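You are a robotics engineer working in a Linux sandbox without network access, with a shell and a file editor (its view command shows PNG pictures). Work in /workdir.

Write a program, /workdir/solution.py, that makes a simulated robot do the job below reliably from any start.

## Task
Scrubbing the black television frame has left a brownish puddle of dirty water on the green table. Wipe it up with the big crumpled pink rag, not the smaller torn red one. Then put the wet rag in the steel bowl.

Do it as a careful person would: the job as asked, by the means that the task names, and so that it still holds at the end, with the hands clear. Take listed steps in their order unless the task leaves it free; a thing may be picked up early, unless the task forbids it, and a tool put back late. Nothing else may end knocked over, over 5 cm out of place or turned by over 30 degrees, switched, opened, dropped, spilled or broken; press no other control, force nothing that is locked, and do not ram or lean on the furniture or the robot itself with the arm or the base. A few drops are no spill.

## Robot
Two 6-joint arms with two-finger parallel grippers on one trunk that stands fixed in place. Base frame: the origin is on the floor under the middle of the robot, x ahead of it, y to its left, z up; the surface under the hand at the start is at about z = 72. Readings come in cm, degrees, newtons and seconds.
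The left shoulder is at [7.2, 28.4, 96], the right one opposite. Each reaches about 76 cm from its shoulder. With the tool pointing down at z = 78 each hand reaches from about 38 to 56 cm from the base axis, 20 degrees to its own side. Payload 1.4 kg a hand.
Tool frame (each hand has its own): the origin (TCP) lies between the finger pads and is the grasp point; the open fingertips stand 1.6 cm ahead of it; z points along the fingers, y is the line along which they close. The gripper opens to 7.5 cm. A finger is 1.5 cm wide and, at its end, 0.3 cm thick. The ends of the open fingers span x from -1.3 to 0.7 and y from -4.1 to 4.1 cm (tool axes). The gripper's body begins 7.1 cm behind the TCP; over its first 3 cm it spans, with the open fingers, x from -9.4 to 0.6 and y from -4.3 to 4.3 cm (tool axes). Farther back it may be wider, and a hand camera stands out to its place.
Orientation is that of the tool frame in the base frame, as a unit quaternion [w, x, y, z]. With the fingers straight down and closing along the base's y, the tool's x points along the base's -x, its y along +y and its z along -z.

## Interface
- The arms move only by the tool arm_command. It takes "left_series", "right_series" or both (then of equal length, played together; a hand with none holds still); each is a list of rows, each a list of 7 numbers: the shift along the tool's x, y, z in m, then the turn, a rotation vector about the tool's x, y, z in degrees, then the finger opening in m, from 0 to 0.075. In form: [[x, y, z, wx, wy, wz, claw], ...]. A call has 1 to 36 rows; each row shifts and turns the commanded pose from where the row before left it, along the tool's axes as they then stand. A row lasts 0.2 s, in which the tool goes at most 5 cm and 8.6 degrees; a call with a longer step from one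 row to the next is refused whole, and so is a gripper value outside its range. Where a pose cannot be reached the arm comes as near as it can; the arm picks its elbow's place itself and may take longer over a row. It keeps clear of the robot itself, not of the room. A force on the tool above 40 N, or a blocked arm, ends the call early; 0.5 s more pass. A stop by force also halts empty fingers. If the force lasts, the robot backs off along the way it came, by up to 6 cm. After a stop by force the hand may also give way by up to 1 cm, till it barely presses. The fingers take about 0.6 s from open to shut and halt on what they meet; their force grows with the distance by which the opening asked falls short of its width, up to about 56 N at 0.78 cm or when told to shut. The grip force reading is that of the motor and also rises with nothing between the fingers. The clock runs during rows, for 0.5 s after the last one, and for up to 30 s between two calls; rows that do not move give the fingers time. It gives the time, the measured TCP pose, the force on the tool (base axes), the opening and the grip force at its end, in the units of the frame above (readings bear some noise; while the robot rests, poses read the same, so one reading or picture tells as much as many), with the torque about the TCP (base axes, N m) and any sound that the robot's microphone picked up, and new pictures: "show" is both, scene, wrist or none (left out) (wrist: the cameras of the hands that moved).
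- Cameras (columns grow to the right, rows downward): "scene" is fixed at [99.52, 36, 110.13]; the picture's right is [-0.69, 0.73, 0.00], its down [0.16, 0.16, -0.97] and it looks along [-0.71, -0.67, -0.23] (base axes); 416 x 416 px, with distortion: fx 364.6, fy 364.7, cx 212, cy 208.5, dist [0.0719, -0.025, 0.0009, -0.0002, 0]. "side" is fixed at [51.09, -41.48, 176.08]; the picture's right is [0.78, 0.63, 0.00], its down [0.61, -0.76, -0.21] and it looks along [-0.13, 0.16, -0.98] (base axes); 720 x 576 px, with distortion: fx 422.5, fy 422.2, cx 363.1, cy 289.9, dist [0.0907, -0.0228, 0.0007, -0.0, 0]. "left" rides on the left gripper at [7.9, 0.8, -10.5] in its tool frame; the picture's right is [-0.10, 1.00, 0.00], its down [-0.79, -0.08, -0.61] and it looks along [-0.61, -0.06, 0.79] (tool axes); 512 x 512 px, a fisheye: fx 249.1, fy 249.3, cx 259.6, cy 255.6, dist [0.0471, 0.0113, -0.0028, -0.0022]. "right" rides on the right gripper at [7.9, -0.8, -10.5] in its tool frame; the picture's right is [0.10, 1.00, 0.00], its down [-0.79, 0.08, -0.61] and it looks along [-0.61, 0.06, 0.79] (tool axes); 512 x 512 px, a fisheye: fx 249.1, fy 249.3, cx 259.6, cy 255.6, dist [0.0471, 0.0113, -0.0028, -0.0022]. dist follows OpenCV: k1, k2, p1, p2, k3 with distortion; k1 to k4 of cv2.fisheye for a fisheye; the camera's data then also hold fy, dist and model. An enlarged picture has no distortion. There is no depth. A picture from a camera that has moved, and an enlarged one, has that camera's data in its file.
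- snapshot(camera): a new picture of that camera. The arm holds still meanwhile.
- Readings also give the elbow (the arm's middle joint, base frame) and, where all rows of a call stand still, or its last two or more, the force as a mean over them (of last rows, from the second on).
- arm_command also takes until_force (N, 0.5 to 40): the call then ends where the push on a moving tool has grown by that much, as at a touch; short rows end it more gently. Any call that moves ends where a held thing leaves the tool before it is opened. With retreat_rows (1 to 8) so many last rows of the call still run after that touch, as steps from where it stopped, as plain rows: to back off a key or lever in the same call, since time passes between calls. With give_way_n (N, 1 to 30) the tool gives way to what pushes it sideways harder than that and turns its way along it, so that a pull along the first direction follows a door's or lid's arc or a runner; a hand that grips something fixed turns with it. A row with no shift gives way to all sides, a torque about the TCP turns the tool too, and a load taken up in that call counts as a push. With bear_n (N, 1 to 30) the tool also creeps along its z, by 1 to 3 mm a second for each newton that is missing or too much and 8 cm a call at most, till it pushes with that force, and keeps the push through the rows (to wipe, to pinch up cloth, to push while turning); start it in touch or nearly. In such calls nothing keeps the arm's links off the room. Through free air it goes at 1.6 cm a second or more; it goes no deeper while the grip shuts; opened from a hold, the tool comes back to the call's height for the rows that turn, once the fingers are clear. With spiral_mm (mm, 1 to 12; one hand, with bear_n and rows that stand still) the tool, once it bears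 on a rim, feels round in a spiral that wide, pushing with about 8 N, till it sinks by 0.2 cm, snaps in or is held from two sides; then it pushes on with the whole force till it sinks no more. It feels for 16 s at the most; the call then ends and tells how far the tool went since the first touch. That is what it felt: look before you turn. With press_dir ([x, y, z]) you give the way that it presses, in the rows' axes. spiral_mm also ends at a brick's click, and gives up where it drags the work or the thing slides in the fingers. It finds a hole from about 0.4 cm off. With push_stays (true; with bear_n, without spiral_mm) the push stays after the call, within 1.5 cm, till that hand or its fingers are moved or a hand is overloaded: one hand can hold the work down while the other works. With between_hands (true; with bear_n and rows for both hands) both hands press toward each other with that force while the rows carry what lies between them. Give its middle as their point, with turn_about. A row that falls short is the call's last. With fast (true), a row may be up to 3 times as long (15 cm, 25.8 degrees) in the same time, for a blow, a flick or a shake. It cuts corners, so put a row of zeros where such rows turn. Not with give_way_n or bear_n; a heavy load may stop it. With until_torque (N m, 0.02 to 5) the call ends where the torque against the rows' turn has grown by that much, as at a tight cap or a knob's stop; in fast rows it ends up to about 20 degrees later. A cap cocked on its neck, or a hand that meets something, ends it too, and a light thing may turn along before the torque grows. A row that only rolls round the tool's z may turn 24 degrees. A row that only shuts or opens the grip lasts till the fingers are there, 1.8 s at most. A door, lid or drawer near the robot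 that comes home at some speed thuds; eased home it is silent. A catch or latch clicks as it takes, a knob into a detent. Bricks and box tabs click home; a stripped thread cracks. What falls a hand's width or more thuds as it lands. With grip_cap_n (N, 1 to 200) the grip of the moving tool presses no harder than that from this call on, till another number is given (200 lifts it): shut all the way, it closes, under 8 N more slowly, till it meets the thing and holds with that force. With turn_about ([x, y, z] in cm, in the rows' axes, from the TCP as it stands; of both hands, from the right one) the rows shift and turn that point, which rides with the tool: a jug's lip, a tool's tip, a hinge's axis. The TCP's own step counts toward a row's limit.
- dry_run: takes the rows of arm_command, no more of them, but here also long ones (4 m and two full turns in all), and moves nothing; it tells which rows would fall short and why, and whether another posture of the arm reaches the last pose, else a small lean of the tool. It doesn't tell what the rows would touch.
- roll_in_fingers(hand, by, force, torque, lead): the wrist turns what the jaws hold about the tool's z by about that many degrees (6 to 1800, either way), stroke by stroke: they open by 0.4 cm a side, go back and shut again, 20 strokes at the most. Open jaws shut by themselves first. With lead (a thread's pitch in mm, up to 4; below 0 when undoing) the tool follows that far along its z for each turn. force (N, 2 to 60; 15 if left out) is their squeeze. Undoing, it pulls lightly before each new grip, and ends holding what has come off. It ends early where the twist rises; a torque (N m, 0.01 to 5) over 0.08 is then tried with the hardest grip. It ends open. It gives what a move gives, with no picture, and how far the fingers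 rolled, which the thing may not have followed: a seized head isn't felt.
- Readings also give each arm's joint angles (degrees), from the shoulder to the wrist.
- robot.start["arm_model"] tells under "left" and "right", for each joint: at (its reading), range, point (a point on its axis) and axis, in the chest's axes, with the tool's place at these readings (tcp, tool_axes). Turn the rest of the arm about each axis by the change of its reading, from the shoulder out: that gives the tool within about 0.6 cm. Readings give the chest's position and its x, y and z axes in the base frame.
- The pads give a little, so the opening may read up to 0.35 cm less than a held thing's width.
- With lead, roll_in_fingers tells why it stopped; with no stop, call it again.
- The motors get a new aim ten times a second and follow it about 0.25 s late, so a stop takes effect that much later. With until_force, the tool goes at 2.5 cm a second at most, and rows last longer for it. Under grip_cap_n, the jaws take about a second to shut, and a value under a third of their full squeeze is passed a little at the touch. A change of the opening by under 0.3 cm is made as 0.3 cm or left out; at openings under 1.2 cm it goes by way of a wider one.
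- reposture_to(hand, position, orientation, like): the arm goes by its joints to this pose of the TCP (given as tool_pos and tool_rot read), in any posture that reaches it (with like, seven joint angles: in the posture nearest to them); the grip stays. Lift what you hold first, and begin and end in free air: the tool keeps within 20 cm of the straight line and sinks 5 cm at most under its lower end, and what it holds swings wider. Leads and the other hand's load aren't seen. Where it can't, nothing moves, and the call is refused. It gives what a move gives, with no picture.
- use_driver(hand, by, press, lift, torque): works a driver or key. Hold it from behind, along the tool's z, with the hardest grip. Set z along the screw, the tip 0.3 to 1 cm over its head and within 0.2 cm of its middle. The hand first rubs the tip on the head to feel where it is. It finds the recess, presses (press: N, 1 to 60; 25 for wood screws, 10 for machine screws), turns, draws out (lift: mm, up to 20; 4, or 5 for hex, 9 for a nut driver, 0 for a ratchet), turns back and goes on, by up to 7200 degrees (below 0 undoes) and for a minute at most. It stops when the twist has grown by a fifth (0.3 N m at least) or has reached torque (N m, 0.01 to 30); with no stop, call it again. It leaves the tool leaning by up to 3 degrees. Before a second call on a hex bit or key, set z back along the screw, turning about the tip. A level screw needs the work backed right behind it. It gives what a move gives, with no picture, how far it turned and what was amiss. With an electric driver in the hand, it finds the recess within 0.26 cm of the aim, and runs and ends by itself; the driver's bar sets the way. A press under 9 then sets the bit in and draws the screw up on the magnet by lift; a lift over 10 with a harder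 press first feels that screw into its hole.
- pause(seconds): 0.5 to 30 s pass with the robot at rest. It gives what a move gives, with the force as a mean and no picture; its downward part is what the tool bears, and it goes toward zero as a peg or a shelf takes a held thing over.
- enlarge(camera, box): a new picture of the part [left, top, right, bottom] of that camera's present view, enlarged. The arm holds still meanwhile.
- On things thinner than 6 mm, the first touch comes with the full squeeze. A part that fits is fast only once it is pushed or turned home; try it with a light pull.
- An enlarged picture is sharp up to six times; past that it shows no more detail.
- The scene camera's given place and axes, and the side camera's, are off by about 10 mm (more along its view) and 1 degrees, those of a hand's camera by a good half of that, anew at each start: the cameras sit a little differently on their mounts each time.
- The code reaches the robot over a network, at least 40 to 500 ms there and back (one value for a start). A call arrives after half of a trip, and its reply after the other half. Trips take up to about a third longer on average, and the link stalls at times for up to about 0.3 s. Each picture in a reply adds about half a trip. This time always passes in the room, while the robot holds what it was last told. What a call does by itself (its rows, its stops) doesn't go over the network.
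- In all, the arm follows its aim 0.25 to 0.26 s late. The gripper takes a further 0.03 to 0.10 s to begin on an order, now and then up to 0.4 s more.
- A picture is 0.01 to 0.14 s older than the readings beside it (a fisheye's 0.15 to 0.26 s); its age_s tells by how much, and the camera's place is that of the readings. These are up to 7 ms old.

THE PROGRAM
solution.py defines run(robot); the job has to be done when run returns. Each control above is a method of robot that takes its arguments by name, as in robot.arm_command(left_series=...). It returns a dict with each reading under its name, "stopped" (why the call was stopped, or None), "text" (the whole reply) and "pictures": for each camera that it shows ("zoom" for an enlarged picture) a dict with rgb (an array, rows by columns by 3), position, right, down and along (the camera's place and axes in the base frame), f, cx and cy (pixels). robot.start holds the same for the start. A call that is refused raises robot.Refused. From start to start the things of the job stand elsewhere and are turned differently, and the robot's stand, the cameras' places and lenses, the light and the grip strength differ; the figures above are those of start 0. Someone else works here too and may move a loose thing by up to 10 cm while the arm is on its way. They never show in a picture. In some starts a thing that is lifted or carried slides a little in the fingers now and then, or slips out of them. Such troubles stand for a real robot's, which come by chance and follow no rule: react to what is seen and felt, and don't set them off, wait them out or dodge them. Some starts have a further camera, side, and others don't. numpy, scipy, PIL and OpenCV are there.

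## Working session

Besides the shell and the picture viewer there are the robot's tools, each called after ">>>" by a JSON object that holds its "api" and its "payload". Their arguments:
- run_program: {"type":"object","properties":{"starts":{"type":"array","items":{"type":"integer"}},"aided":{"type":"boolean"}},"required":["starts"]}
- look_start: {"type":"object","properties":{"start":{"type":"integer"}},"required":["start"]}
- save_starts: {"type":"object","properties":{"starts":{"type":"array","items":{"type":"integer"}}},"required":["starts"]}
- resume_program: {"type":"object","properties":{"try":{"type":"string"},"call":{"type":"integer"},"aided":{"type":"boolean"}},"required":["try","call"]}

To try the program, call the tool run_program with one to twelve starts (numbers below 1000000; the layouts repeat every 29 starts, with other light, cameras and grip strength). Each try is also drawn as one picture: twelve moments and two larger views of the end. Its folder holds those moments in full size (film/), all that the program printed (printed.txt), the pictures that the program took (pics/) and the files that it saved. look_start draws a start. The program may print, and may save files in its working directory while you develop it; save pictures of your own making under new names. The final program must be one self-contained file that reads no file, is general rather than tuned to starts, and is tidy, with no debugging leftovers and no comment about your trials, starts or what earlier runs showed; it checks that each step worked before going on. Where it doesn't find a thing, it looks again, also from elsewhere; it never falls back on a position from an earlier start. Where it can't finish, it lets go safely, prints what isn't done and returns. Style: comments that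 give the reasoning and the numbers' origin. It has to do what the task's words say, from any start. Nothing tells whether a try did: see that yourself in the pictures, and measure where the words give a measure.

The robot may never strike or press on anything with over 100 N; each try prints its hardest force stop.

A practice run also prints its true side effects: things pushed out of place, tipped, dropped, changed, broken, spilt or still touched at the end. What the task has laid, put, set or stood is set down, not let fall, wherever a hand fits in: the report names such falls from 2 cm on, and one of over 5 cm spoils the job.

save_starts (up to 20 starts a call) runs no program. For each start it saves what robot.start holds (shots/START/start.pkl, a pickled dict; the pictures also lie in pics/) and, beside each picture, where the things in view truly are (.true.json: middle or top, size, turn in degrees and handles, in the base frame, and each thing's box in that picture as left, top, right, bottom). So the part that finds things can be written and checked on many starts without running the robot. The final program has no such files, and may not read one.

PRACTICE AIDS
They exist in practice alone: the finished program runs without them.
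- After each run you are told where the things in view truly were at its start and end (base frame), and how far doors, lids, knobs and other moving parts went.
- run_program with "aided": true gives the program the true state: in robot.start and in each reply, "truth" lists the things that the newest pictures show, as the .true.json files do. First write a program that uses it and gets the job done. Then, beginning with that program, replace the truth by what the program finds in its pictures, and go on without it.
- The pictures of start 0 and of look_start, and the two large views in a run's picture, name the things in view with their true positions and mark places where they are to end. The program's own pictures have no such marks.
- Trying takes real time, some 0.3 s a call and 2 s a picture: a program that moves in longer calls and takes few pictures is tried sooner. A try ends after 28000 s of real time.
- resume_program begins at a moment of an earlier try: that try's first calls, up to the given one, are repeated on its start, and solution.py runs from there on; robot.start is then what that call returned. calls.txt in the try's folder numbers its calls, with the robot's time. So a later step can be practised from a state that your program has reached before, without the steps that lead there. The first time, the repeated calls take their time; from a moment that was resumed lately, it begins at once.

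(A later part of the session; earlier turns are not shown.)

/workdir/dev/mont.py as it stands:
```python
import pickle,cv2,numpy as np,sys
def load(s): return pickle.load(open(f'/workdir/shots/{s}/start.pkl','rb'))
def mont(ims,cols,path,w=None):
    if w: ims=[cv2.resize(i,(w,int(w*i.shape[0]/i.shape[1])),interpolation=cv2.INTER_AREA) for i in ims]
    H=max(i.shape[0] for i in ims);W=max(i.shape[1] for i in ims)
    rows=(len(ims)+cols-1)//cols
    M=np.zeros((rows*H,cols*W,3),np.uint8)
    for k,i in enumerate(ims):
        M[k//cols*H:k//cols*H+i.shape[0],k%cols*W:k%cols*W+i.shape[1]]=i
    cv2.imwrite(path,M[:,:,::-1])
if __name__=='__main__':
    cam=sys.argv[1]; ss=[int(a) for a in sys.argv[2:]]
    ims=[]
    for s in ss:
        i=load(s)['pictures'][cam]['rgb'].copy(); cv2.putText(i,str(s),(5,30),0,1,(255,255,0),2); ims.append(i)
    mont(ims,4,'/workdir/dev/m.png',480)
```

View /workdir/dev/m_scene.png

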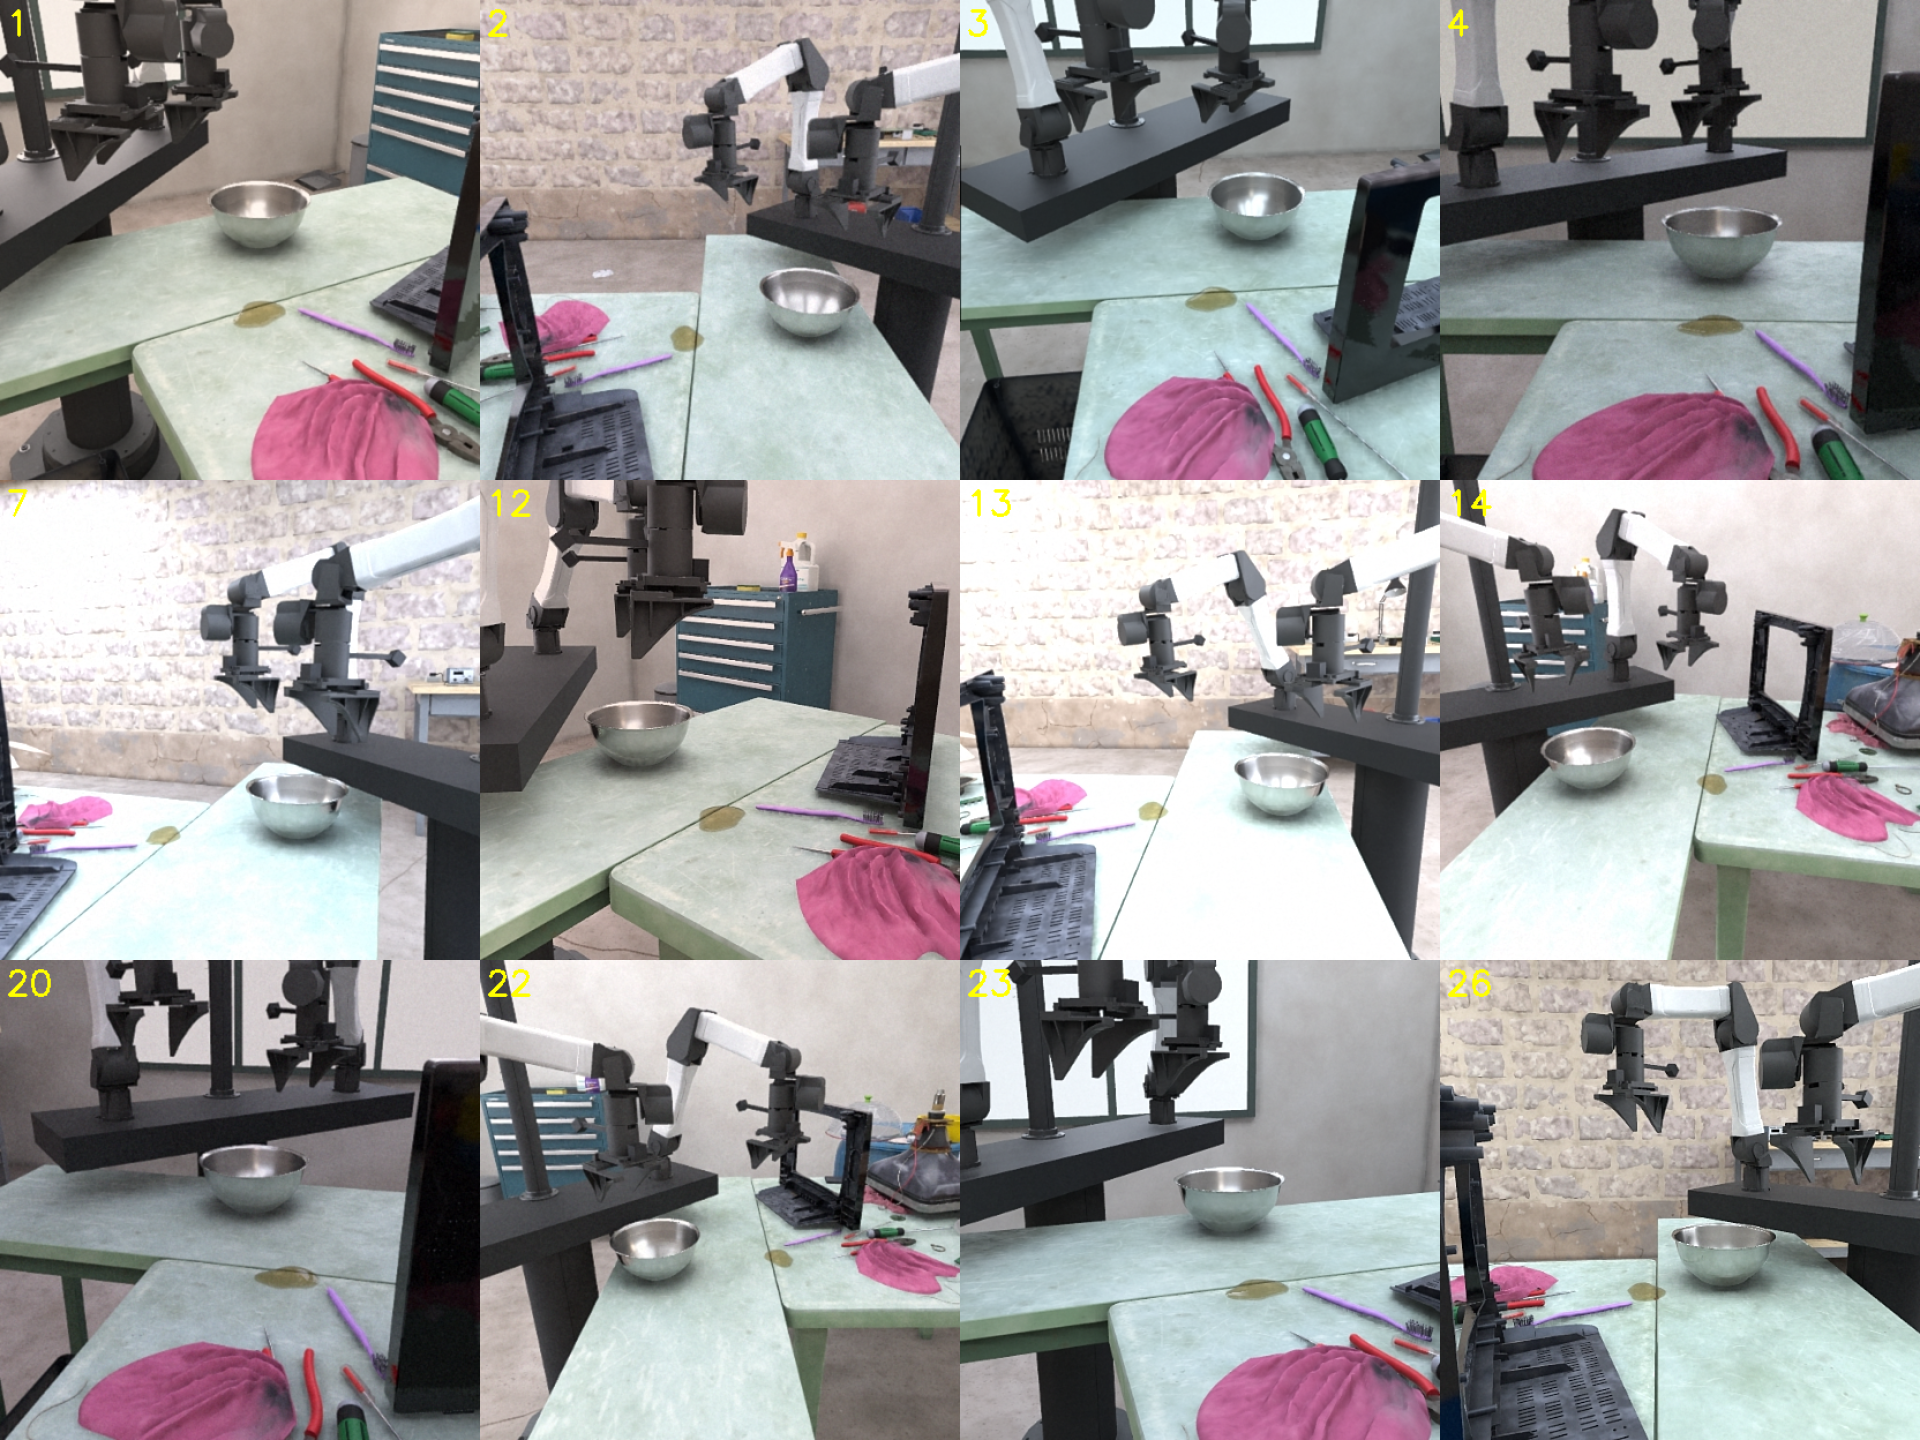

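View /workdir/dev/m_wrist.png

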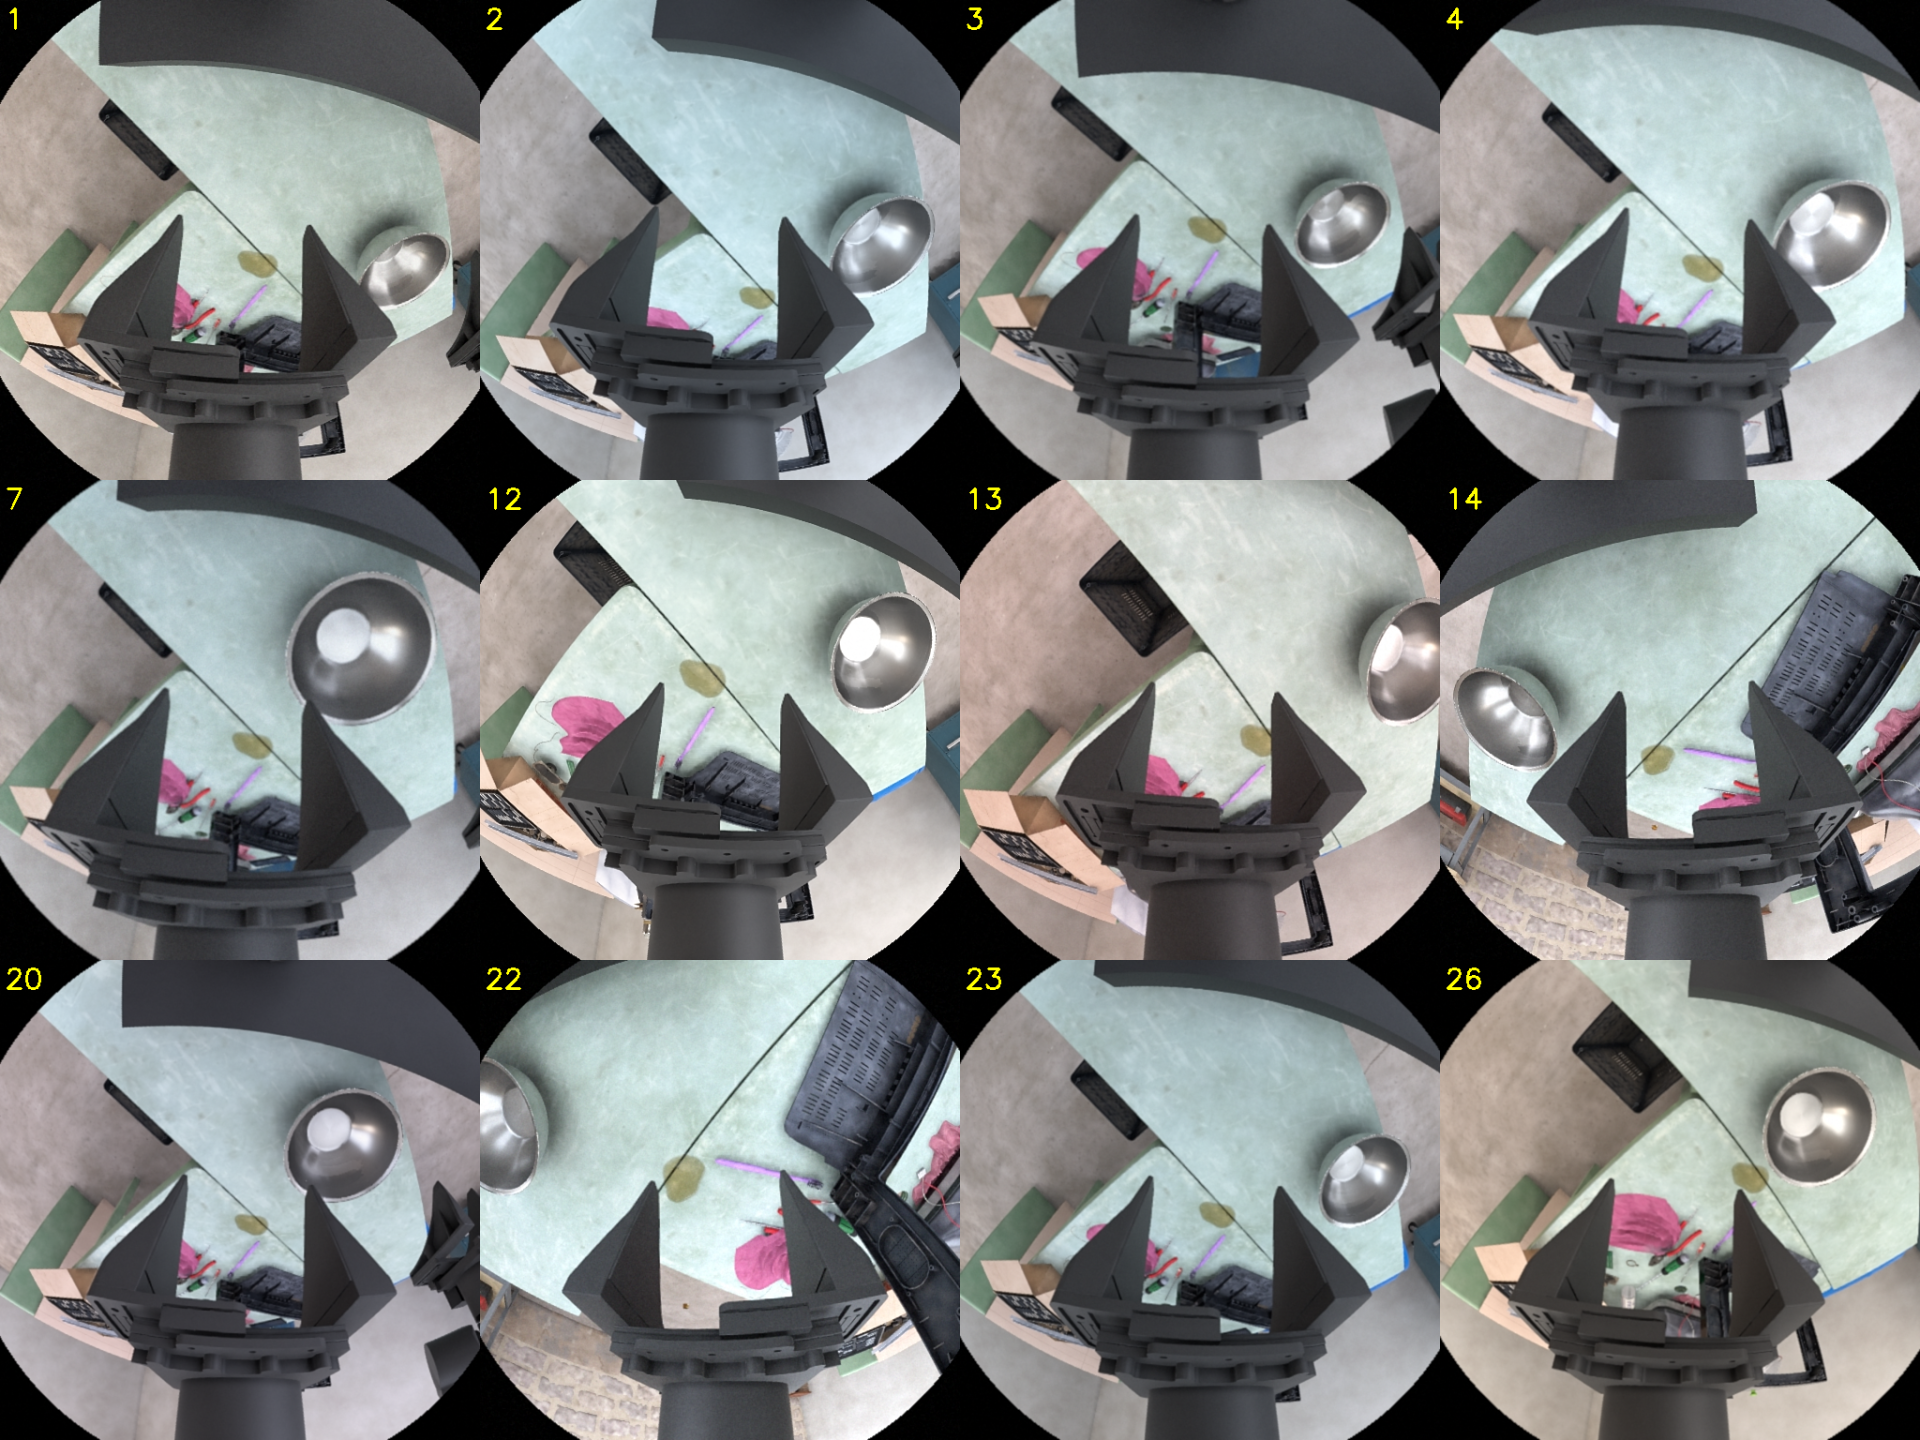

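View /workdir/dev/z.png

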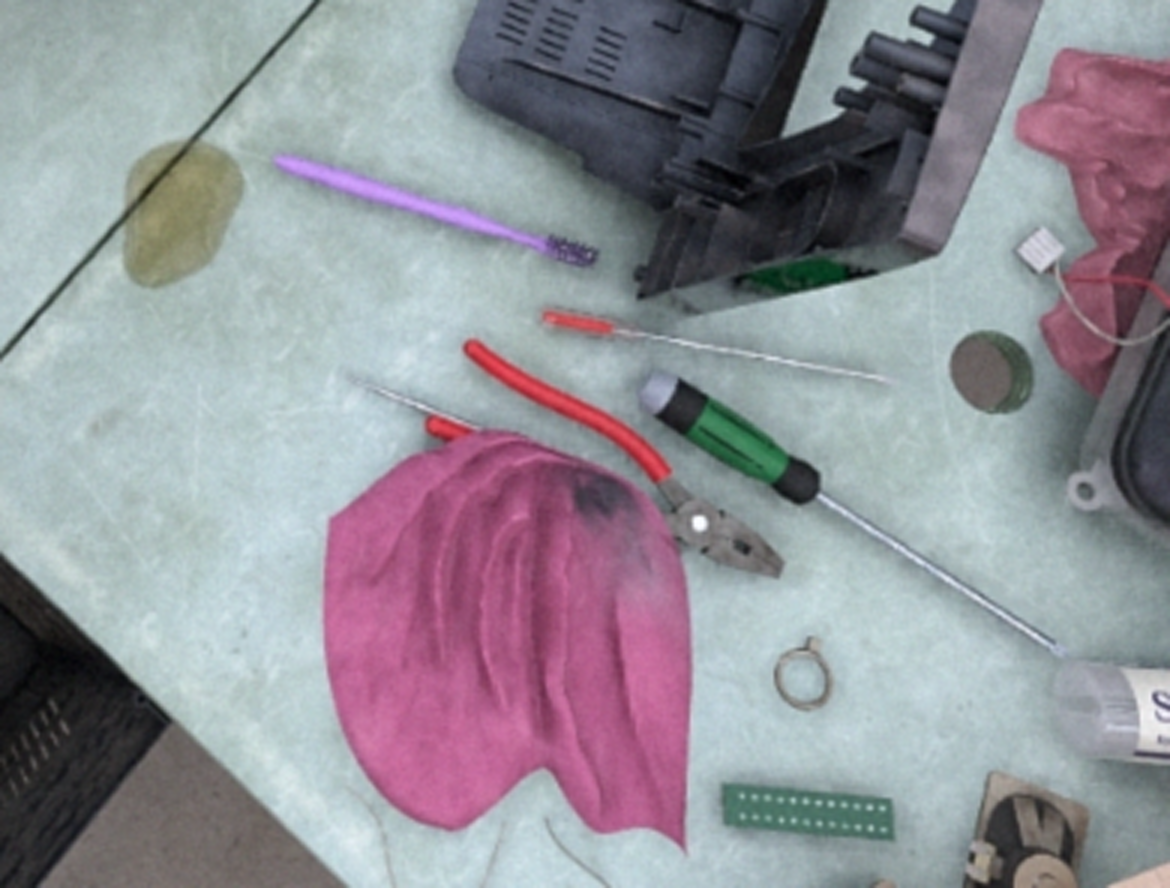

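```bash
cd /workdir; cat > dev/geo.py <<'E'
import numpy as np, cv2
from scipy.spatial.transform import Rotation as Rot
from scipy.optimize import least_squares
class Kin:
    def __init__(s,start,hand):
        m=start['arm_model'][hand]
        s.idx=[i for i,a in enumerate(m['axis']) if np.linalg.norm(a)>.5]
        s.at=np.array(m['at'])[s.idx]; s.rng=np.array(m['range'])[s.idx]
        C=np.array(start['chest axes']).T; c=np.array(start['chest position'])
        s.pt=np.array(m['point'])[s.idx]@C.T+c; s.ax=np.array(m['axis'])[s.idx]@C.T
        s.ax/=np.linalg.norm(s.ax,axis=1)[:,None]
        s.tcp=C@np.array(m['tcp'])+c; s.R=C@np.array(m['tool_axes']).T
    def fk(s,q):
        R=np.eye(3);t=np.zeros(3);P=[]
        for a,p,d in zip(s.ax,s.pt,np.radians(q-s.at)):
            P.append(R@p+t)
            r=cv2.Rodrigues(a*d)[0]
            t=R@(p-r@p)+t;R=R@r
        return R@s.tcp+t,R@s.R,np.array(P)
    def ik(s,p,R,q0=None):
        def f(q):
            a,b,_=s.fk(q)
            return np.r_[a-p,20*cv2.Rodrigues(b@R.T)[0].ravel()]
        q0=s.at if q0 is None else q0
        r=least_squares(f,np.clip(q0,s.rng[:,0]+.1,s.rng[:,1]-.1),bounds=(s.rng[:,0],s.rng[:,1]))
        return r.x,np.linalg.norm(r.fun)
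def orient(head,tilt=0,roll=0):
    D=np.diag([-1.,1,-1])
    return Rot.from_euler('z',head,degrees=True).as_matrix()@Rot.from_euler('y',-tilt,degrees=True).as_matrix()@D@Rot.from_euler('z',roll,degrees=True).as_matrix()
def project(c,P):
    d=np.asarray(P,float)-c['position']
    x,y,z=d@c['right'],d@c['down'],d@c['along']
    k=c.get('dist')
    if c.get('model')=='fisheye':
        r=np.hypot(x,y)+1e-9;t=np.arctan2(r,z)
        s=t*(1+k[0]*t**2+k[1]*t**4+k[2]*t**6+k[3]*t**8)/r
        u,v=x*s,y*s;ok=t<1.25
    else:
        ok=z>1;z=np.maximum(z,1e-3);u,v=x/z,y/z
        if k is not None:
            r2=u*u+v*v;ok&=r2<1.6;g=1+k[0]*r2+k[1]*r2**2+k[4]*r2**3
            u,v=u*g+2*k[2]*u*v+k[3]*(r2+2*u*u),v*g+k[2]*(r2+2*v*v)+2*k[3]*u*v
    return np.where(ok,c['cx']+c['f']*u,-1e3),np.where(ok,c['cy']+c.get('fy',c['f'])*v,-1e3)
def top(c,x0,x1,y0,y1,z=72,s=8):
    X,Y=np.meshgrid(np.arange(x1,x0,-1/s),np.arange(y1,y0,-1/s),indexing='ij')
    u,v=project(c,np.dstack([X,Y,np.full_like(X,z)]))
    return cv2.remap(c['rgb'],u.astype('f4'),v.astype('f4'),cv2.INTER_LINEAR)
E
python3 - <<'E'
import sys; sys.path.insert(0,'dev')
from mont import *; from geo import *
st=load(0);K=Kin(st,'right')
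print(K.pt,np.linalg.norm(np.diff(K.pt,axis=0),axis=1))
for z in (73.5,85,95,105):
  for tilt in (0,10,20,30,35,40,50,60):
    ok=[]
    q=None
    for r in np.arange(14,80,1.):
        qq,e=K.ik(np.array([6+r,-30,z]),orient(0,tilt),q)
        if e<.1: ok.append(r);q=qq
    print(z,tilt,(ok[0],ok[-1],np.round(q)) if ok else None)
ims=[]
for s in [0,1,2,3,13,20,14,22]:
    c=load(s)['pictures']['side']
    ims.append(top(c,10,100,-80 if s not in(14,22) else -20,20 if s not in(14,22) else 80,72,4.8))
mont(ims,4,'dev/m.png')
E
```

```text
[[  6.006    -30.0088    91.91    ]
 [  7.866144 -30.728428  96.      ]
 [  8.616202 -31.018278 122.39    ]
 [ 32.038026 -40.133594 120.29    ]
 [ 35.738316 -41.582854 112.9     ]
 [ 32.078026 -40.133586 109.36    ]] [ 4.5503956  26.40224801 25.22064284  8.39074494  5.29430832]
73.5 0 (np.float64(14.0), np.float64(49.0), array([-0., 83., 24., 73., 90.,  0.]))
73.5 10 (np.float64(14.0), np.float64(53.0), array([-0., 81., 29., 61., 90.,  0.]))
73.5 20 (np.float64(15.0), np.float64(57.0), array([-0., 79., 32., 48., 90.,  0.]))
73.5 30 (np.float64(19.0), np.float64(61.0), array([-0., 79., 34., 36., 90.,  0.]))
73.5 35 (np.float64(21.0), np.float64(63.0), array([-0., 80., 34., 31., 90.,  0.]))
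73.5 40 (np.float64(23.0), np.float64(65.0), array([-0., 82., 32., 25., 90.,  0.]))
73.5 50 (np.float64(26.0), np.float64(69.0), array([-0., 91., 20., 19., 90., -0.]))
73.5 60 (np.float64(34.0), np.float64(71.0), array([-0., 88., 34., -2., 90., -0.]))
85 0 (np.float64(14.0), np.float64(47.0), array([-0., 67., 30., 83., 90.,  0.]))
85 10 (np.float64(14.0), np.float64(51.0), array([-0., 66., 32., 72., 90.,  0.]))
85 20 (np.float64(14.0), np.float64(56.0), array([-0., 74., 17., 69., 90.,  0.]))
85 30 (np.float64(14.0), np.float64(60.0), array([-0., 69., 28., 52., 90.,  0.]))
85 35 (np.float64(14.0), np.float64(62.0), array([-0., 69., 31., 45., 90.,  0.]))
85 40 (np.float64(14.0), np.float64(64.0), array([-0., 69., 32., 38., 90.,  0.]))
85 50 (np.float64(21.0), np.float64(68.0), array([-0., 73., 31., 26., 90., -0.]))
85 60 (np.float64(28.0), np.float64(72.0), array([-0., 84., 16., 21., 90., -0.]))
95 0 (np.float64(14.0), np.float64(41.0), array([-0., 45., 50., 86., 90.,  0.]))
95 10 (np.float64(14.0), np.float64(47.0), array([-0., 53., 33., 84., 90.,  0.]))
95 20 (np.float64(14.0), np.float64(52.0), array([-0., 58., 25., 77., 90.,  0.]))
95 30 (np.float64(14.0), np.float64(57.0), array([-0., 65., 14., 71., 90.,  0.]))
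95 35 (np.float64(14.0), np.float64(59.0), array([-0., 60., 24., 60., 90.,  0.]))
95 40 (np.float64(14.0), np.float64(61.0), array([-0., 59., 30., 51., 90.,  0.]))
95 50 (np.float64(14.0), np.float64(66.0), array([-0., 68., 18., 44., 90., -0.]))
95 60 (np.float64(16.0), np.float64(70.0), array([-0., 71., 19., 30., 90., -0.]))
105 0 None
105 10 (np.float64(15.0), np.float64(36.0), array([-0., 24., 58., 88., 90.,  0.]))
105 20 (np.float64(14.0), np.float64(45.0), array([-0., 41., 31., 88., 90.,  0.]))
105 30 (np.float64(14.0), np.float64(50.0), array([-0., 43., 31., 76., 90.,  0.]))
105 35 (np.float64(14.0), np.float64(53.0), array([-0., 47., 25., 73., 90.,  0.]))
105 40 (np.float64(14.0), np.float64(56.0), array([-0., 54., 14., 72., 90.,  0.]))
105 50 (np.float64(14.0), np.float64(61.0), array([-0., 55., 19., 56., 90.,  0.]))
105 60 (np.float64(14.0), np.float64(66.0), array([-0., 61., 14., 45., 90., -0.]))
```

View /workdir/dev/m.png

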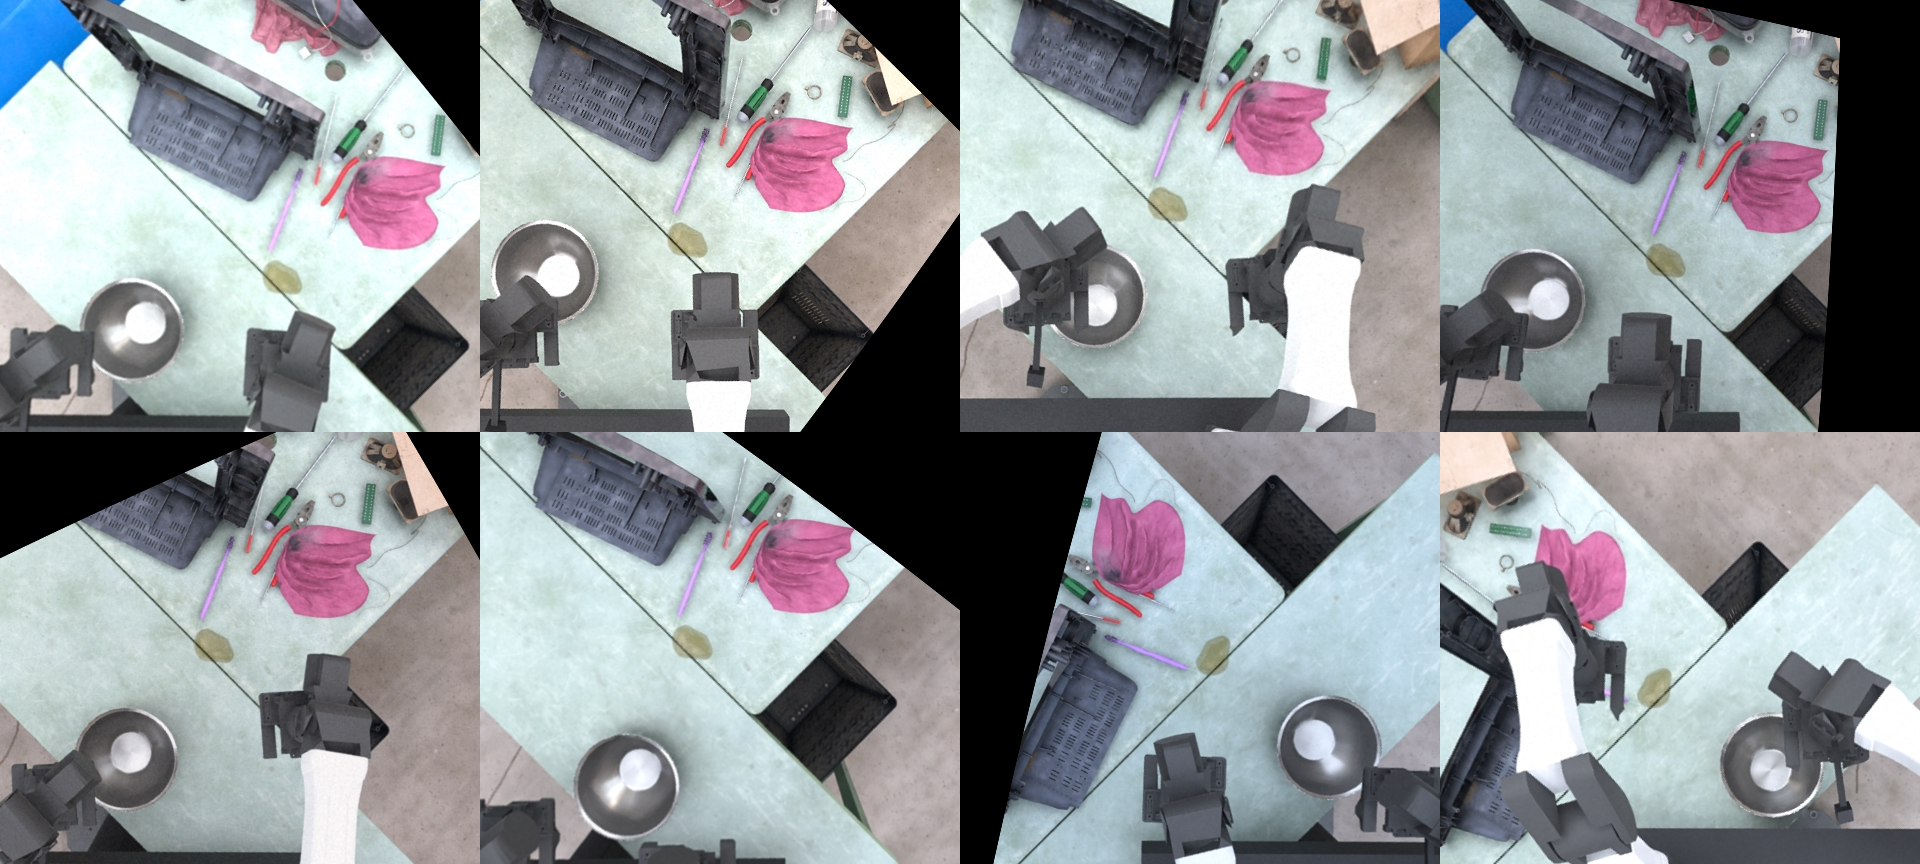

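```bash
cd /workdir; cat > dev/exlib.py <<'E'
import pickle
def quatR(q): return Rot.from_quat([q[1],q[2],q[3],q[0]]).as_matrix()
class A:
    def __init__(s,robot,hand,cmd=None):
        s.r=robot;s.h=hand;s.last=robot.start;s.n=0
        s.p,s.R=s.meas() if cmd is None else cmd
        s.claw=.075 if s.last[hand+'_width']>1.5 else 0
        s.base=np.array([6,-30 if hand=='right' else 30.])
    def meas(s): return np.array(s.last[s.h+'_tool_pos']),quatR(s.last[s.h+'_tool_rot'])
    def ori(s,p,tilt=0,roll=0):
        d=np.array(p[:2])-s.base
        return orient(np.degrees(np.arctan2(d[1],d[0])),tilt,roll)
    def rows(s,p0,R0,p,R,step,claw):
        w=Rot.from_matrix(R0.T@R).as_rotvec()
        n=max(1,int(np.ceil(max(np.linalg.norm(p-p0)/step,np.degrees(np.linalg.norm(w))/6))))
        out=[]
        for k in range(n):
            Rk=R0@Rot.from_rotvec(w*k/n).as_matrix()
            out.append([*map(float,Rk.T@(p-p0)/n/100),*map(float,np.degrees(w)/n),claw])
        return out
    def rep(s,tag):
        p,R=s.meas();l=s.last;h=s.h
        print(f"{tag:10s} t={l['time_s']:.1f} cmd={np.round(s.p,2)} meas={p} dR={np.round(np.degrees(Rot.from_matrix(R@s.R.T).as_rotvec()),1)} F={l[h+'_force']} w={l[h+'_width']} g={l[h+'_gripper_force']} q={l[h+'_joint angles']} stop={l['stopped']}")
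        ex=[x for x in l['text'].split('\n') if not x.startswith(('left_','right_','time_s','chest'))]
        if ex: print('     TEXT',ex)
        if l.get('pictures') and 'truth' in l:
            for t in (l['truth'] if isinstance(l['truth'],list) else l['truth'].get('things',[])):
                if t['name'] in('pink rag','purple toothbrush'): print('       ',{k:v for k,v in t.items() if k in('name','centre','top_z','own_corners','yaw','lies_open')})
    def go(s,p,R=None,step=3,claw=None,tag='go',**kw):
        if claw is not None: s.claw=claw
        pts=[np.array(x,float) for x in (p if np.ndim(p)==2 else [p])];R=s.R if R is None else R
        rows=[]
        for x in pts:
            rows+=s.rows(s.p,s.R,x,R,step,s.claw);s.p,s.R=x,R
        while rows:
            k=dict(kw)
            if len(rows)>36:k.pop('show',None)
            s.last=s.r.arm_command(**{s.h+'_series':rows[:36]},**k);rows=rows[36:]
            if s.last['stopped']: break
        s.rep(tag);return s.last
    def still(s,n=3,claw=None,tag='still',**kw):
        if claw is not None: s.claw=claw
        s.last=s.r.arm_command(**{s.h+'_series':[[0,0,0,0,0,0,s.claw]]*n},**kw);s.rep(tag);return s.last
    def snap(s,*cams):
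        return [s.r.snapshot(camera=c) for c in cams]
def truth(st,name):
    t=st['truth']; t=t if isinstance(t,list) else t['things']
    for x in t:
        if x['name']==name: return x
E
cat > dev/mk.sh <<'E'
#!/bin/bash
cat /workdir/dev/geo.py /workdir/dev/exlib.py $1 > /workdir/solution.py
E
chmod +x dev/mk.sh
cat > dev/e1.py <<'E'
def run(robot):
    print(robot.start.keys()); print(robot.start['truth'])
    a=A(robot,'right')
    rag=np.array(truth(robot.start,'pink rag')['centre'])
    pud=rag+[-15.7,20.9,-1]
    a.still();a.still();a.still()
    p=np.r_[pud[:2],90];a.go(p,a.ori(p,10),show='wrist')
    a.still();a.still()
    u=(rag[:2]-a.base);u/=np.linalg.norm(u)
    p=np.r_[rag[:2]-9*u,90];a.go(p,a.ori(p,30),show='wrist')
    p=np.r_[rag[:2]-5*u,80];a.go(p,a.ori(p,35),show='both')
    p=np.r_[rag[:2]-5*u,76];a.go(p,a.ori(p,35),step=1,show='wrist')
    print(robot.dry_run(right_series=[[0,0,.2,0,0,0,.075]])['text'])
    p=np.r_[rag[:2]-5*u,71];a.go(p,a.ori(p,35),step=.4,until_force=5,show='wrist')
    a.still()
    a.still(5,claw=0,show='both')
    a.p,_=a.meas()
    a.go(a.p+[0,0,8],step=1.5,show='both')
    a.go(a.p+[-5*u[0],-5*u[1],14],step=1.5,show='both')
    a.snap('side')
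E
dev/mk.sh dev/e1.py
```

```text
(no output)
```

>>> {"api": "run_program", "payload": {"starts": [1], "aided": true}}

```text
start 1: the program ran to its end; ended at 27 s after 16 calls; force stops 0; side effects: pink rag was laid on the spill, not wiped over it; picture: runs/003_start1/film.png
truly, at the start (base frame, cm): pink rag middle [65.1, -45.8, 73.0], its own corners [[65.9, -37.0, 72.6], [55.7, -49.4, 72.1], [73.3, -58.6, 72.1], [75.1, -45.2, 72.1]], 77% lying open; wash bowl middle [42.1, 2.1, 76.5], turned -42.0 degrees
truly, at the end (base frame, cm): pink rag middle [65.1, -45.8, 73.0], its own corners [[65.9, -37.0, 72.6], [55.7, -49.4, 72.1], [73.3, -58.5, 72.1], [75.2, -45.1, 72.1]], 77% lying open; wash bowl middle [42.1, 2.1, 76.5], turned -42.0 degrees; steel scriber middle [64.6, -36.8, 72.3], turned -24.0 degrees; pliers handle middle [70.8, -40.6, 72.6], turned to 0.1 degrees (shut 0.0, open 32.0); white offcut of wire middle [60.0, -58.4, 72.1]; red pliers middle [72.4, -39.1, 72.6], turned -32.0 degrees; purple toothbrush middle [63.8, -24.9, 72.8], turned -21.0 degrees; small red screwdriver middle [78.3, -33.3, 72.6], turned -13.0 degrees; green screwdriver middle [83.8, -42.3, 73.3], turned -37.0 degrees; steel neck clamp middle [80.6, -50.1, 72.2], turned -115.0 degrees; green circuit board middle [79.5, -56.6, 72.3], turned 173.0 degrees; grey speaker wire middle [73.5, -64.7, 72.2]; small speaker middle [79.7, -63.8, 73.4], turned -149.0 degrees; television front frame middle [78.9, -8.3, 88.4], turned -116.0 degrees
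truly, parts that move: pliers handle turns from 0 (shut) to 32 (open) degrees: 0.1 at the start, 0.1 to 0.1 on the way, 0.1 at the end; television channel up key slides from 0 (shut) to 2 (open) mm: -0 at the start, -0 to -0 on the way, -0 at the end; front box flap turns from -90 (shut) to 112 (open) degrees: 112.2 at the start, 112.2 to 112.2 on the way, 112.2 at the end; television channel down key slides from 0 (shut) to 2 (open) mm: -0 at the start, -0 to -0 on the way, -0 at the end
 changed by as much as was asked; the commanded pose now lies on the row's line, as far along as the tool got
     TEXT ["right joints allow a turn about the tool's z of: [120.0, -120.0]", "stopped in row 4 (right hand): the force on the tool changed by as much as was asked; the commanded pose now lies on the row's line, as far along as the tool got"]
        {'name': 'pink rag', 'centre': [65.0, -45.8, 73.0], 'top_z': 75.5, 'own_corners': [[65.9, -37.0, 72.6], [55.7, -49.4, 72.1], [73.3, -58.6, 72.1], [75.2, -45.1, 72.1]], 'lies_open': 0.77}
        {'name': 'purple toothbrush', 'centre': [63.8, -24.9, 72.8], 'yaw': -21.0}
still      t=18.8 cmd=[ 60.27 -44.51  71.  ] meas=[ 60.52 -44.42  75.97] dR=[-0.1 -0.4  0.5] F=[0.7, 0.4, -0.7] w=7.51 g=0.1 q=[-14.8, 56.8, 0.0, 76.4, 11.5, 89.9, -0.3] stop=None
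     TEXT ["right joints allow a turn about the tool's z of: [120.0, -120.0]"]
still      t=20.9 cmd=[ 60.27 -44.51  71.  ] meas=[ 60.43 -44.41  75.97] dR=[-0.  -0.2  0.5] F=[-1.5, -0.5, -1.2] w=0.0 g=40.6 q=[-14.8, 56.7, 0.0, 76.3, 11.7, 89.8, -0.2] stop=None
     TEXT ["right joints allow a turn about the tool's z of: [120.0, -120.0]"]
        {'name': 'pink rag', 'centre': [65.1, -45.8, 73.0], 'top_z': 75.5, 'own_corners': [[65.9, -37.0, 72.6], [55.7, -49.4, 72.1], [73.3, -58.5, 72.1], [75.2, -45.1, 72.1]], 'lies_open': 0.77}
        {'name': 'purple toothbrush', 'centre': [63.8, -24.9, 72.8], 'yaw': -21.0}
go         t=23.2 cmd=[ 60.43 -44.41  83.97] meas=[ 60.21 -44.28  83.02] dR=[0.2 0.6 0.4] F=[-5.0, 1.0, -2.3] w=0.0 g=40.5 q=[-14.8, 49.6, 0.0, 72.0, 24.0, 89.9, -0.2] stop=None
     TEXT ["right joints allow a turn about the tool's z of: [120.0, -120.0]"]
        {'name': 'pink rag', 'centre': [65.1, -45.8, 73.0], 'top_z': 75.5, 'own_corners': [[65.9, -37.0, 72.6], [55.7, -49.4, 72.1], [73.3, -58.5, 72.1], [75.2, -45.1, 72.1]], 'lies_open': 0.77}
        {'name': 'purple toothbrush', 'centre': [63.8, -24.9, 72.8], 'yaw': -21.0}
go         t=26.2 cmd=[ 55.6  -43.12  97.97] meas=[ 55.5  -43.1   97.01] dR=[0.1 0.5 0.4] F=[-1.3, 0.6, -3.3] w=0.0 g=40.4 q=[-14.8, 32.1, 0.0, 69.5, 43.9, 89.9, -0.2] stop=None
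     TEXT ["right joints allow a turn about the tool's z of: [120.0, -120.0]"]
        {'name': 'pink rag', 'centre': [65.1, -45.8, 73.0], 'top_z': 75.5, 'own_corners': [[65.9, -37.0, 72.6], [55.7, -49.4, 72.1], [73.3, -58.5, 72.1], [75.2, -45.1, 72.1]], 'lies_open': 0.77}
        {'name': 'purple toothbrush', 'centre': [63.8, -24.9, 72.8], 'yaw': -21.0}
```

```bash
cd /workdir; ls runs/003_start1 runs/003_start1/pics; cat runs/003_start1/calls.txt | cut -c1-200; grep -v "joints allow a turn about the tool's z of: \[120.0, -120.0\]\"\]$" runs/003_start1/printed.txt | cut -c1-330 | head -40
```

```text
runs/003_start1:
calls.txt
film
film.png
pics
printed.txt
solution.py

runs/003_start1/pics:
000_left.json
000_left.png
000_right.json
000_right.png
000_scene.json
000_scene.png
000_side.json
000_side.png
004_right.json
004_right.png
008_right.json
008_right.png
010_right.json
010_right.png
010_scene.json
010_scene.png
011_right.json
011_right.png
013_right.json
013_right.png
016_right.json
016_right.png
016_scene.json
016_scene.png
017_right.json
017_right.png
017_scene.json
017_scene.png
018_right.json
018_right.png
018_scene.json
018_scene.png
019_side.json
019_side.png
1 1.3 s arm_command
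2 2.7 s arm_command
3 4.1 s arm_command
4 6.6 s arm_command
5 8.1 s arm_command
6 9.5 s arm_command
7 11.7 s arm_command
8 13.4 s arm_command
9 15.2 s arm_command
10 15.7 s dry_run
11 17.2 s arm_command
12 18.8 s arm_command
13 20.9 s arm_command
14 23.2 s arm_command
15 26.2 s arm_command
16 26.8 s snapshot
dict_keys(['stopped', 'text', 'time_s', 'left_tool_pos', 'left_tool_rot', 'left_force', 'left_wrist_torque', 'left_width', 'left_gripper_force', 'left_joint angles', 'left_elbow', 'right_tool_pos', 'right_tool_rot', 'right_force', 'right_wrist_torque', 'right_width', 'right_gripper_force', 'right_joint angles', 'right_elbow', 'c
[{'name': 'pink rag', 'centre': [65.1, -45.8, 73.0], 'corners': [[73.3, -58.6, 72.1], [73.2, -40.7, 73.1], [56.5, -41.2, 72.1], [57.5, -54.4, 72.1]], 'top_z': 75.4, 'own_corners': [[65.9, -37.0, 72.6], [55.7, -49.4, 72.1], [73.3, -58.6, 72.1], [75.1, -45.2, 72.1]], 'lies_open': 0.77}, {'name': 'wash bowl', 'centre': [42.1, 2.1, 
still      t=1.3 cmd=[ 25.98 -29.74  96.11] meas=[ 25.99 -29.75  96.11] dR=[ 0.   0.  -0.1] F=[-0.3, -1.0, -0.2] w=7.51 g=0.0 q=[0.4, -6.2, 0.0, 114.7, 71.3, 89.7, 0.5] stop=None
     TEXT ["right joints allow a turn about the tool's z of: [120.0, -130.0]"]
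still      t=2.7 cmd=[ 25.98 -29.74  96.11] meas=[ 25.99 -29.75  96.11] dR=[ 0.   0.  -0.1] F=[-0.5, 0.7, -0.3] w=7.51 g=0.0 q=[0.4, -6.2, 0.0, 114.7, 71.3, 89.7, 0.5] stop=None
     TEXT ["right joints allow a turn about the tool's z of: [120.0, -130.0]"]
still      t=4.1 cmd=[ 25.98 -29.74  96.11] meas=[ 25.99 -29.75  96.11] dR=[ 0.   0.  -0.1] F=[1.1, -0.5, -0.3] w=7.51 g=0.0 q=[0.4, -6.2, 0.0, 114.7, 71.3, 89.7, 0.5] stop=None
     TEXT ["right joints allow a turn about the tool's z of: [120.0, -130.0]"]
go         t=6.6 cmd=[ 49.4 -24.9  90. ] meas=[ 49.31 -24.86  90.22] dR=[ 0.3 -0.4 -0.5] F=[-11.0, -2.3, -3.3] w=7.51 g=0.0 q=[6.7, 38.5, 0.0, 69.8, 61.2, 89.9, 0.5] stop=None
        {'name': 'pink rag', 'centre': [65.1, -45.8, 73.0], 'top_z': 75.4, 'own_corners': [[65.9, -37.0, 72.6], [55.7, -49.4, 72.1], [73.3, -58.6, 72.1], [75.1, -45.2, 72.1]], 'lies_open': 0.77}
        {'name': 'purple toothbrush', 'centre': [63.8, -24.9, 72.8], 'yaw': -21.0}
still      t=8.1 cmd=[ 49.4 -24.9  90. ] meas=[ 49.36 -24.81  90.27] dR=[ 0.3 -0.6 -0.3] F=[-5.8, -1.2, -1.2] w=7.51 g=0.1 q=[6.7, 38.5, 0.0, 69.7, 61.2, 89.9, 0.5] stop=None
still      t=9.5 cmd=[ 49.4 -24.9  90. ] meas=[ 49.36 -24.81  90.27] dR=[ 0.3 -0.6 -0.3] F=[-5.1, -0.2, -1.3] w=7.51 g=0.0 q=[6.7, 38.5, 0.0, 69.6, 61.2, 89.9, 0.5] stop=None
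go         t=11.7 cmd=[ 56.41 -43.48  90.  ] meas=[ 56.18 -43.37  90.58] dR=[-0.4  0.1  0.6] F=[-6.3, 1.8, 0.1] w=7.51 g=0.1 q=[-14.8, 39.2, 0.0, 71.1, 39.8, 90.2, -0.5] stop=None
        {'name': 'pink rag', 'centre': [65.1, -45.8, 73.0], 'top_z': 75.4, 'own_corners': [[65.9, -37.0, 72.6], [55.7, -49.4, 72.1], [73.3, -58.6, 72.1], [75.1, -45.2, 72.1]], 'lies_open': 0.77}
        {'name': 'purple toothbrush', 'centre': [63.8, -24.9, 72.8], 'yaw': -21.0}
go         t=13.4 cmd=[ 60.27 -44.51  80.  ] meas=[ 60.17 -44.43  80.51] dR=[-0.1  0.   0.3] F=[-8.2, 2.0, 0.6] w=7.51 g=0.1 q=[-15.0, 51.3, 0.0, 75.3, 18.4, 89.9, -0.2] stop=None
        {'name': 'pink rag', 'centre': [65.1, -45.8, 73.0], 'top_z': 75.4, 'own_corners': [[65.9, -37.0, 72.6], [55.7, -49.4, 72.1], [73.3, -58.6, 72.1], [75.1, -45.2, 72.1]], 'lies_open': 0.77}
        {'name': 'purple toothbrush', 'centre': [63.8, -24.9, 72.8], 'yaw': -21.0}
go         t=15.2 cmd=[ 60.27 -44.51  76.  ] meas=[ 60.52 -44.58  76.89] dR=[-0.1 -0.6  0.2] F=[-0.8, 0.3, 3.0] w=7.51 g=0.1 q=[-15.0, 55.6, 0.0, 76.3, 12.4, 89.8, -0.3] stop=None
        {'name': 'pink rag', 'centre': [65.1, -45.8, 73.0], 'top_z': 75.4, 'own_corners': [[65.9, -37.0, 72.6], [55.7, -49.4, 72.1], [73.3, -58.6, 72.1], [75.1, -45.2, 72.1]], 'lies_open': 0.77}
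        {'name': 'purple toothbrush', 'centre': [63.8, -24.9, 72.8], 'yaw': -21.0}
right hand would fall short: row 1 (row 1: the arm is stretched; short by 7.6 cm and 0.0 degrees; no clear posture reaches the last pose from here)
go         t=17.2 cmd=[ 60.27 -44.51  71.  ] meas=[ 60.51 -44.42  75.97] dR=[-0.1 -0.4  0.5] F=[0.2, -0.2, -0.4] w=7.51 g=0.1 q=[-14.8, 56.8, 0.0, 76.4, 11.5, 89.9, -0.3] stop=stopped in row 4 (right hand): the force on the tool changed by as much as was asked; the commanded pose now lies on the row's line, as far along as the t
     TEXT ["right joints allow a turn about the tool's z of: [120.0, -120.0]", "stopped in row 4 (right hand): the force on the tool changed by as much as was asked; the commanded pose now lies on the row's line, as far along as the tool got"]
        {'name': 'pink rag', 'centre': [65.0, -45.8, 73.0], 'top_z': 75.5, 'own_corners': [[65.9, -37.0, 72.6], [55.7, -49.4, 72.1], [73.3, -58.6, 72.1], [75.2, -45.1, 72.1]], 'lies_open': 0.77}
        {'name': 'purple toothbrush', 'centre': [63.8, -24.9, 72.8], 'yaw': -21.0}
still      t=18.8 cmd=[ 60.27 -44.51  71.  ] meas=[ 60.52 -44.42  75.97] dR=[-0.1 -0.4  0.5] F=[0.7, 0.4, -0.7] w=7.51 g=0.1 q=[-14.8, 56.8, 0.0, 76.4, 11.5, 89.9, -0.3] stop=None
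still      t=20.9 cmd=[ 60.27 -44.51  71.  ] meas=[ 60.43 -44.41  75.97] dR=[-0.  -0.2  0.5] F=[-1.5, -0.5, -1.2] w=0.0 g=40.6 q=[-14.8, 56.7, 0.0, 76.3, 11.7, 89.8, -0.2] stop=None
        {'name': 'pink rag', 'centre': [65.1, -45.8, 73.0], 'top_z': 75.5, 'own_corners': [[65.9, -37.0, 72.6], [55.7, -49.4, 72.1], [73.3, -58.5, 72.1], [75.2, -45.1, 72.1]], 'lies_open': 0.77}
        {'name': 'purple toothbrush', 'centre': [63.8, -24.9, 72.8], 'yaw': -21.0}
go         t=23.2 cmd=[ 60.43 -44.41  83.97] meas=[ 60.21 -44.28  83.02] dR=[0.2 0.6 0.4] F=[-5.0, 1.0, -2.3] w=0.0 g=40.5 q=[-14.8, 49.6, 0.0, 72.0, 24.0, 89.9, -0.2] stop=None
        {'name': 'pink rag', 'centre': [65.1, -45.8, 73.0], 'top_z': 75.5, 'own_corners': [[65.9, -37.0, 72.6], [55.7, -49.4, 72.1], [73.3, -58.5, 72.1], [75.2, -45.1, 72.1]], 'lies_open': 0.77}
        {'name': 'purple toothbrush', 'centre': [63.8, -24.9, 72.8], 'yaw': -21.0}
go         t=26.2 cmd=[ 55.6  -43.12  97.97] meas=[ 55.5  -43.1   97.01] dR=[0.1 0.5 0.4] F=[-1.3, 0.6, -3.3] w=0.0 g=40.4 q=[-14.8, 32.1, 0.0, 69.5, 43.9, 89.9, -0.2] stop=None
        {'name': 'pink rag', 'centre': [65.1, -45.8, 73.0], 'top_z': 75.5, 'own_corners': [[65.9, -37.0, 72.6], [55.7, -49.4, 72.1], [73.3, -58.5, 72.1], [75.2, -45.1, 72.1]], 'lies_open': 0.77}
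        {'name': 'purple toothbrush', 'centre': [63.8, -24.9, 72.8], 'yaw': -21.0}
```

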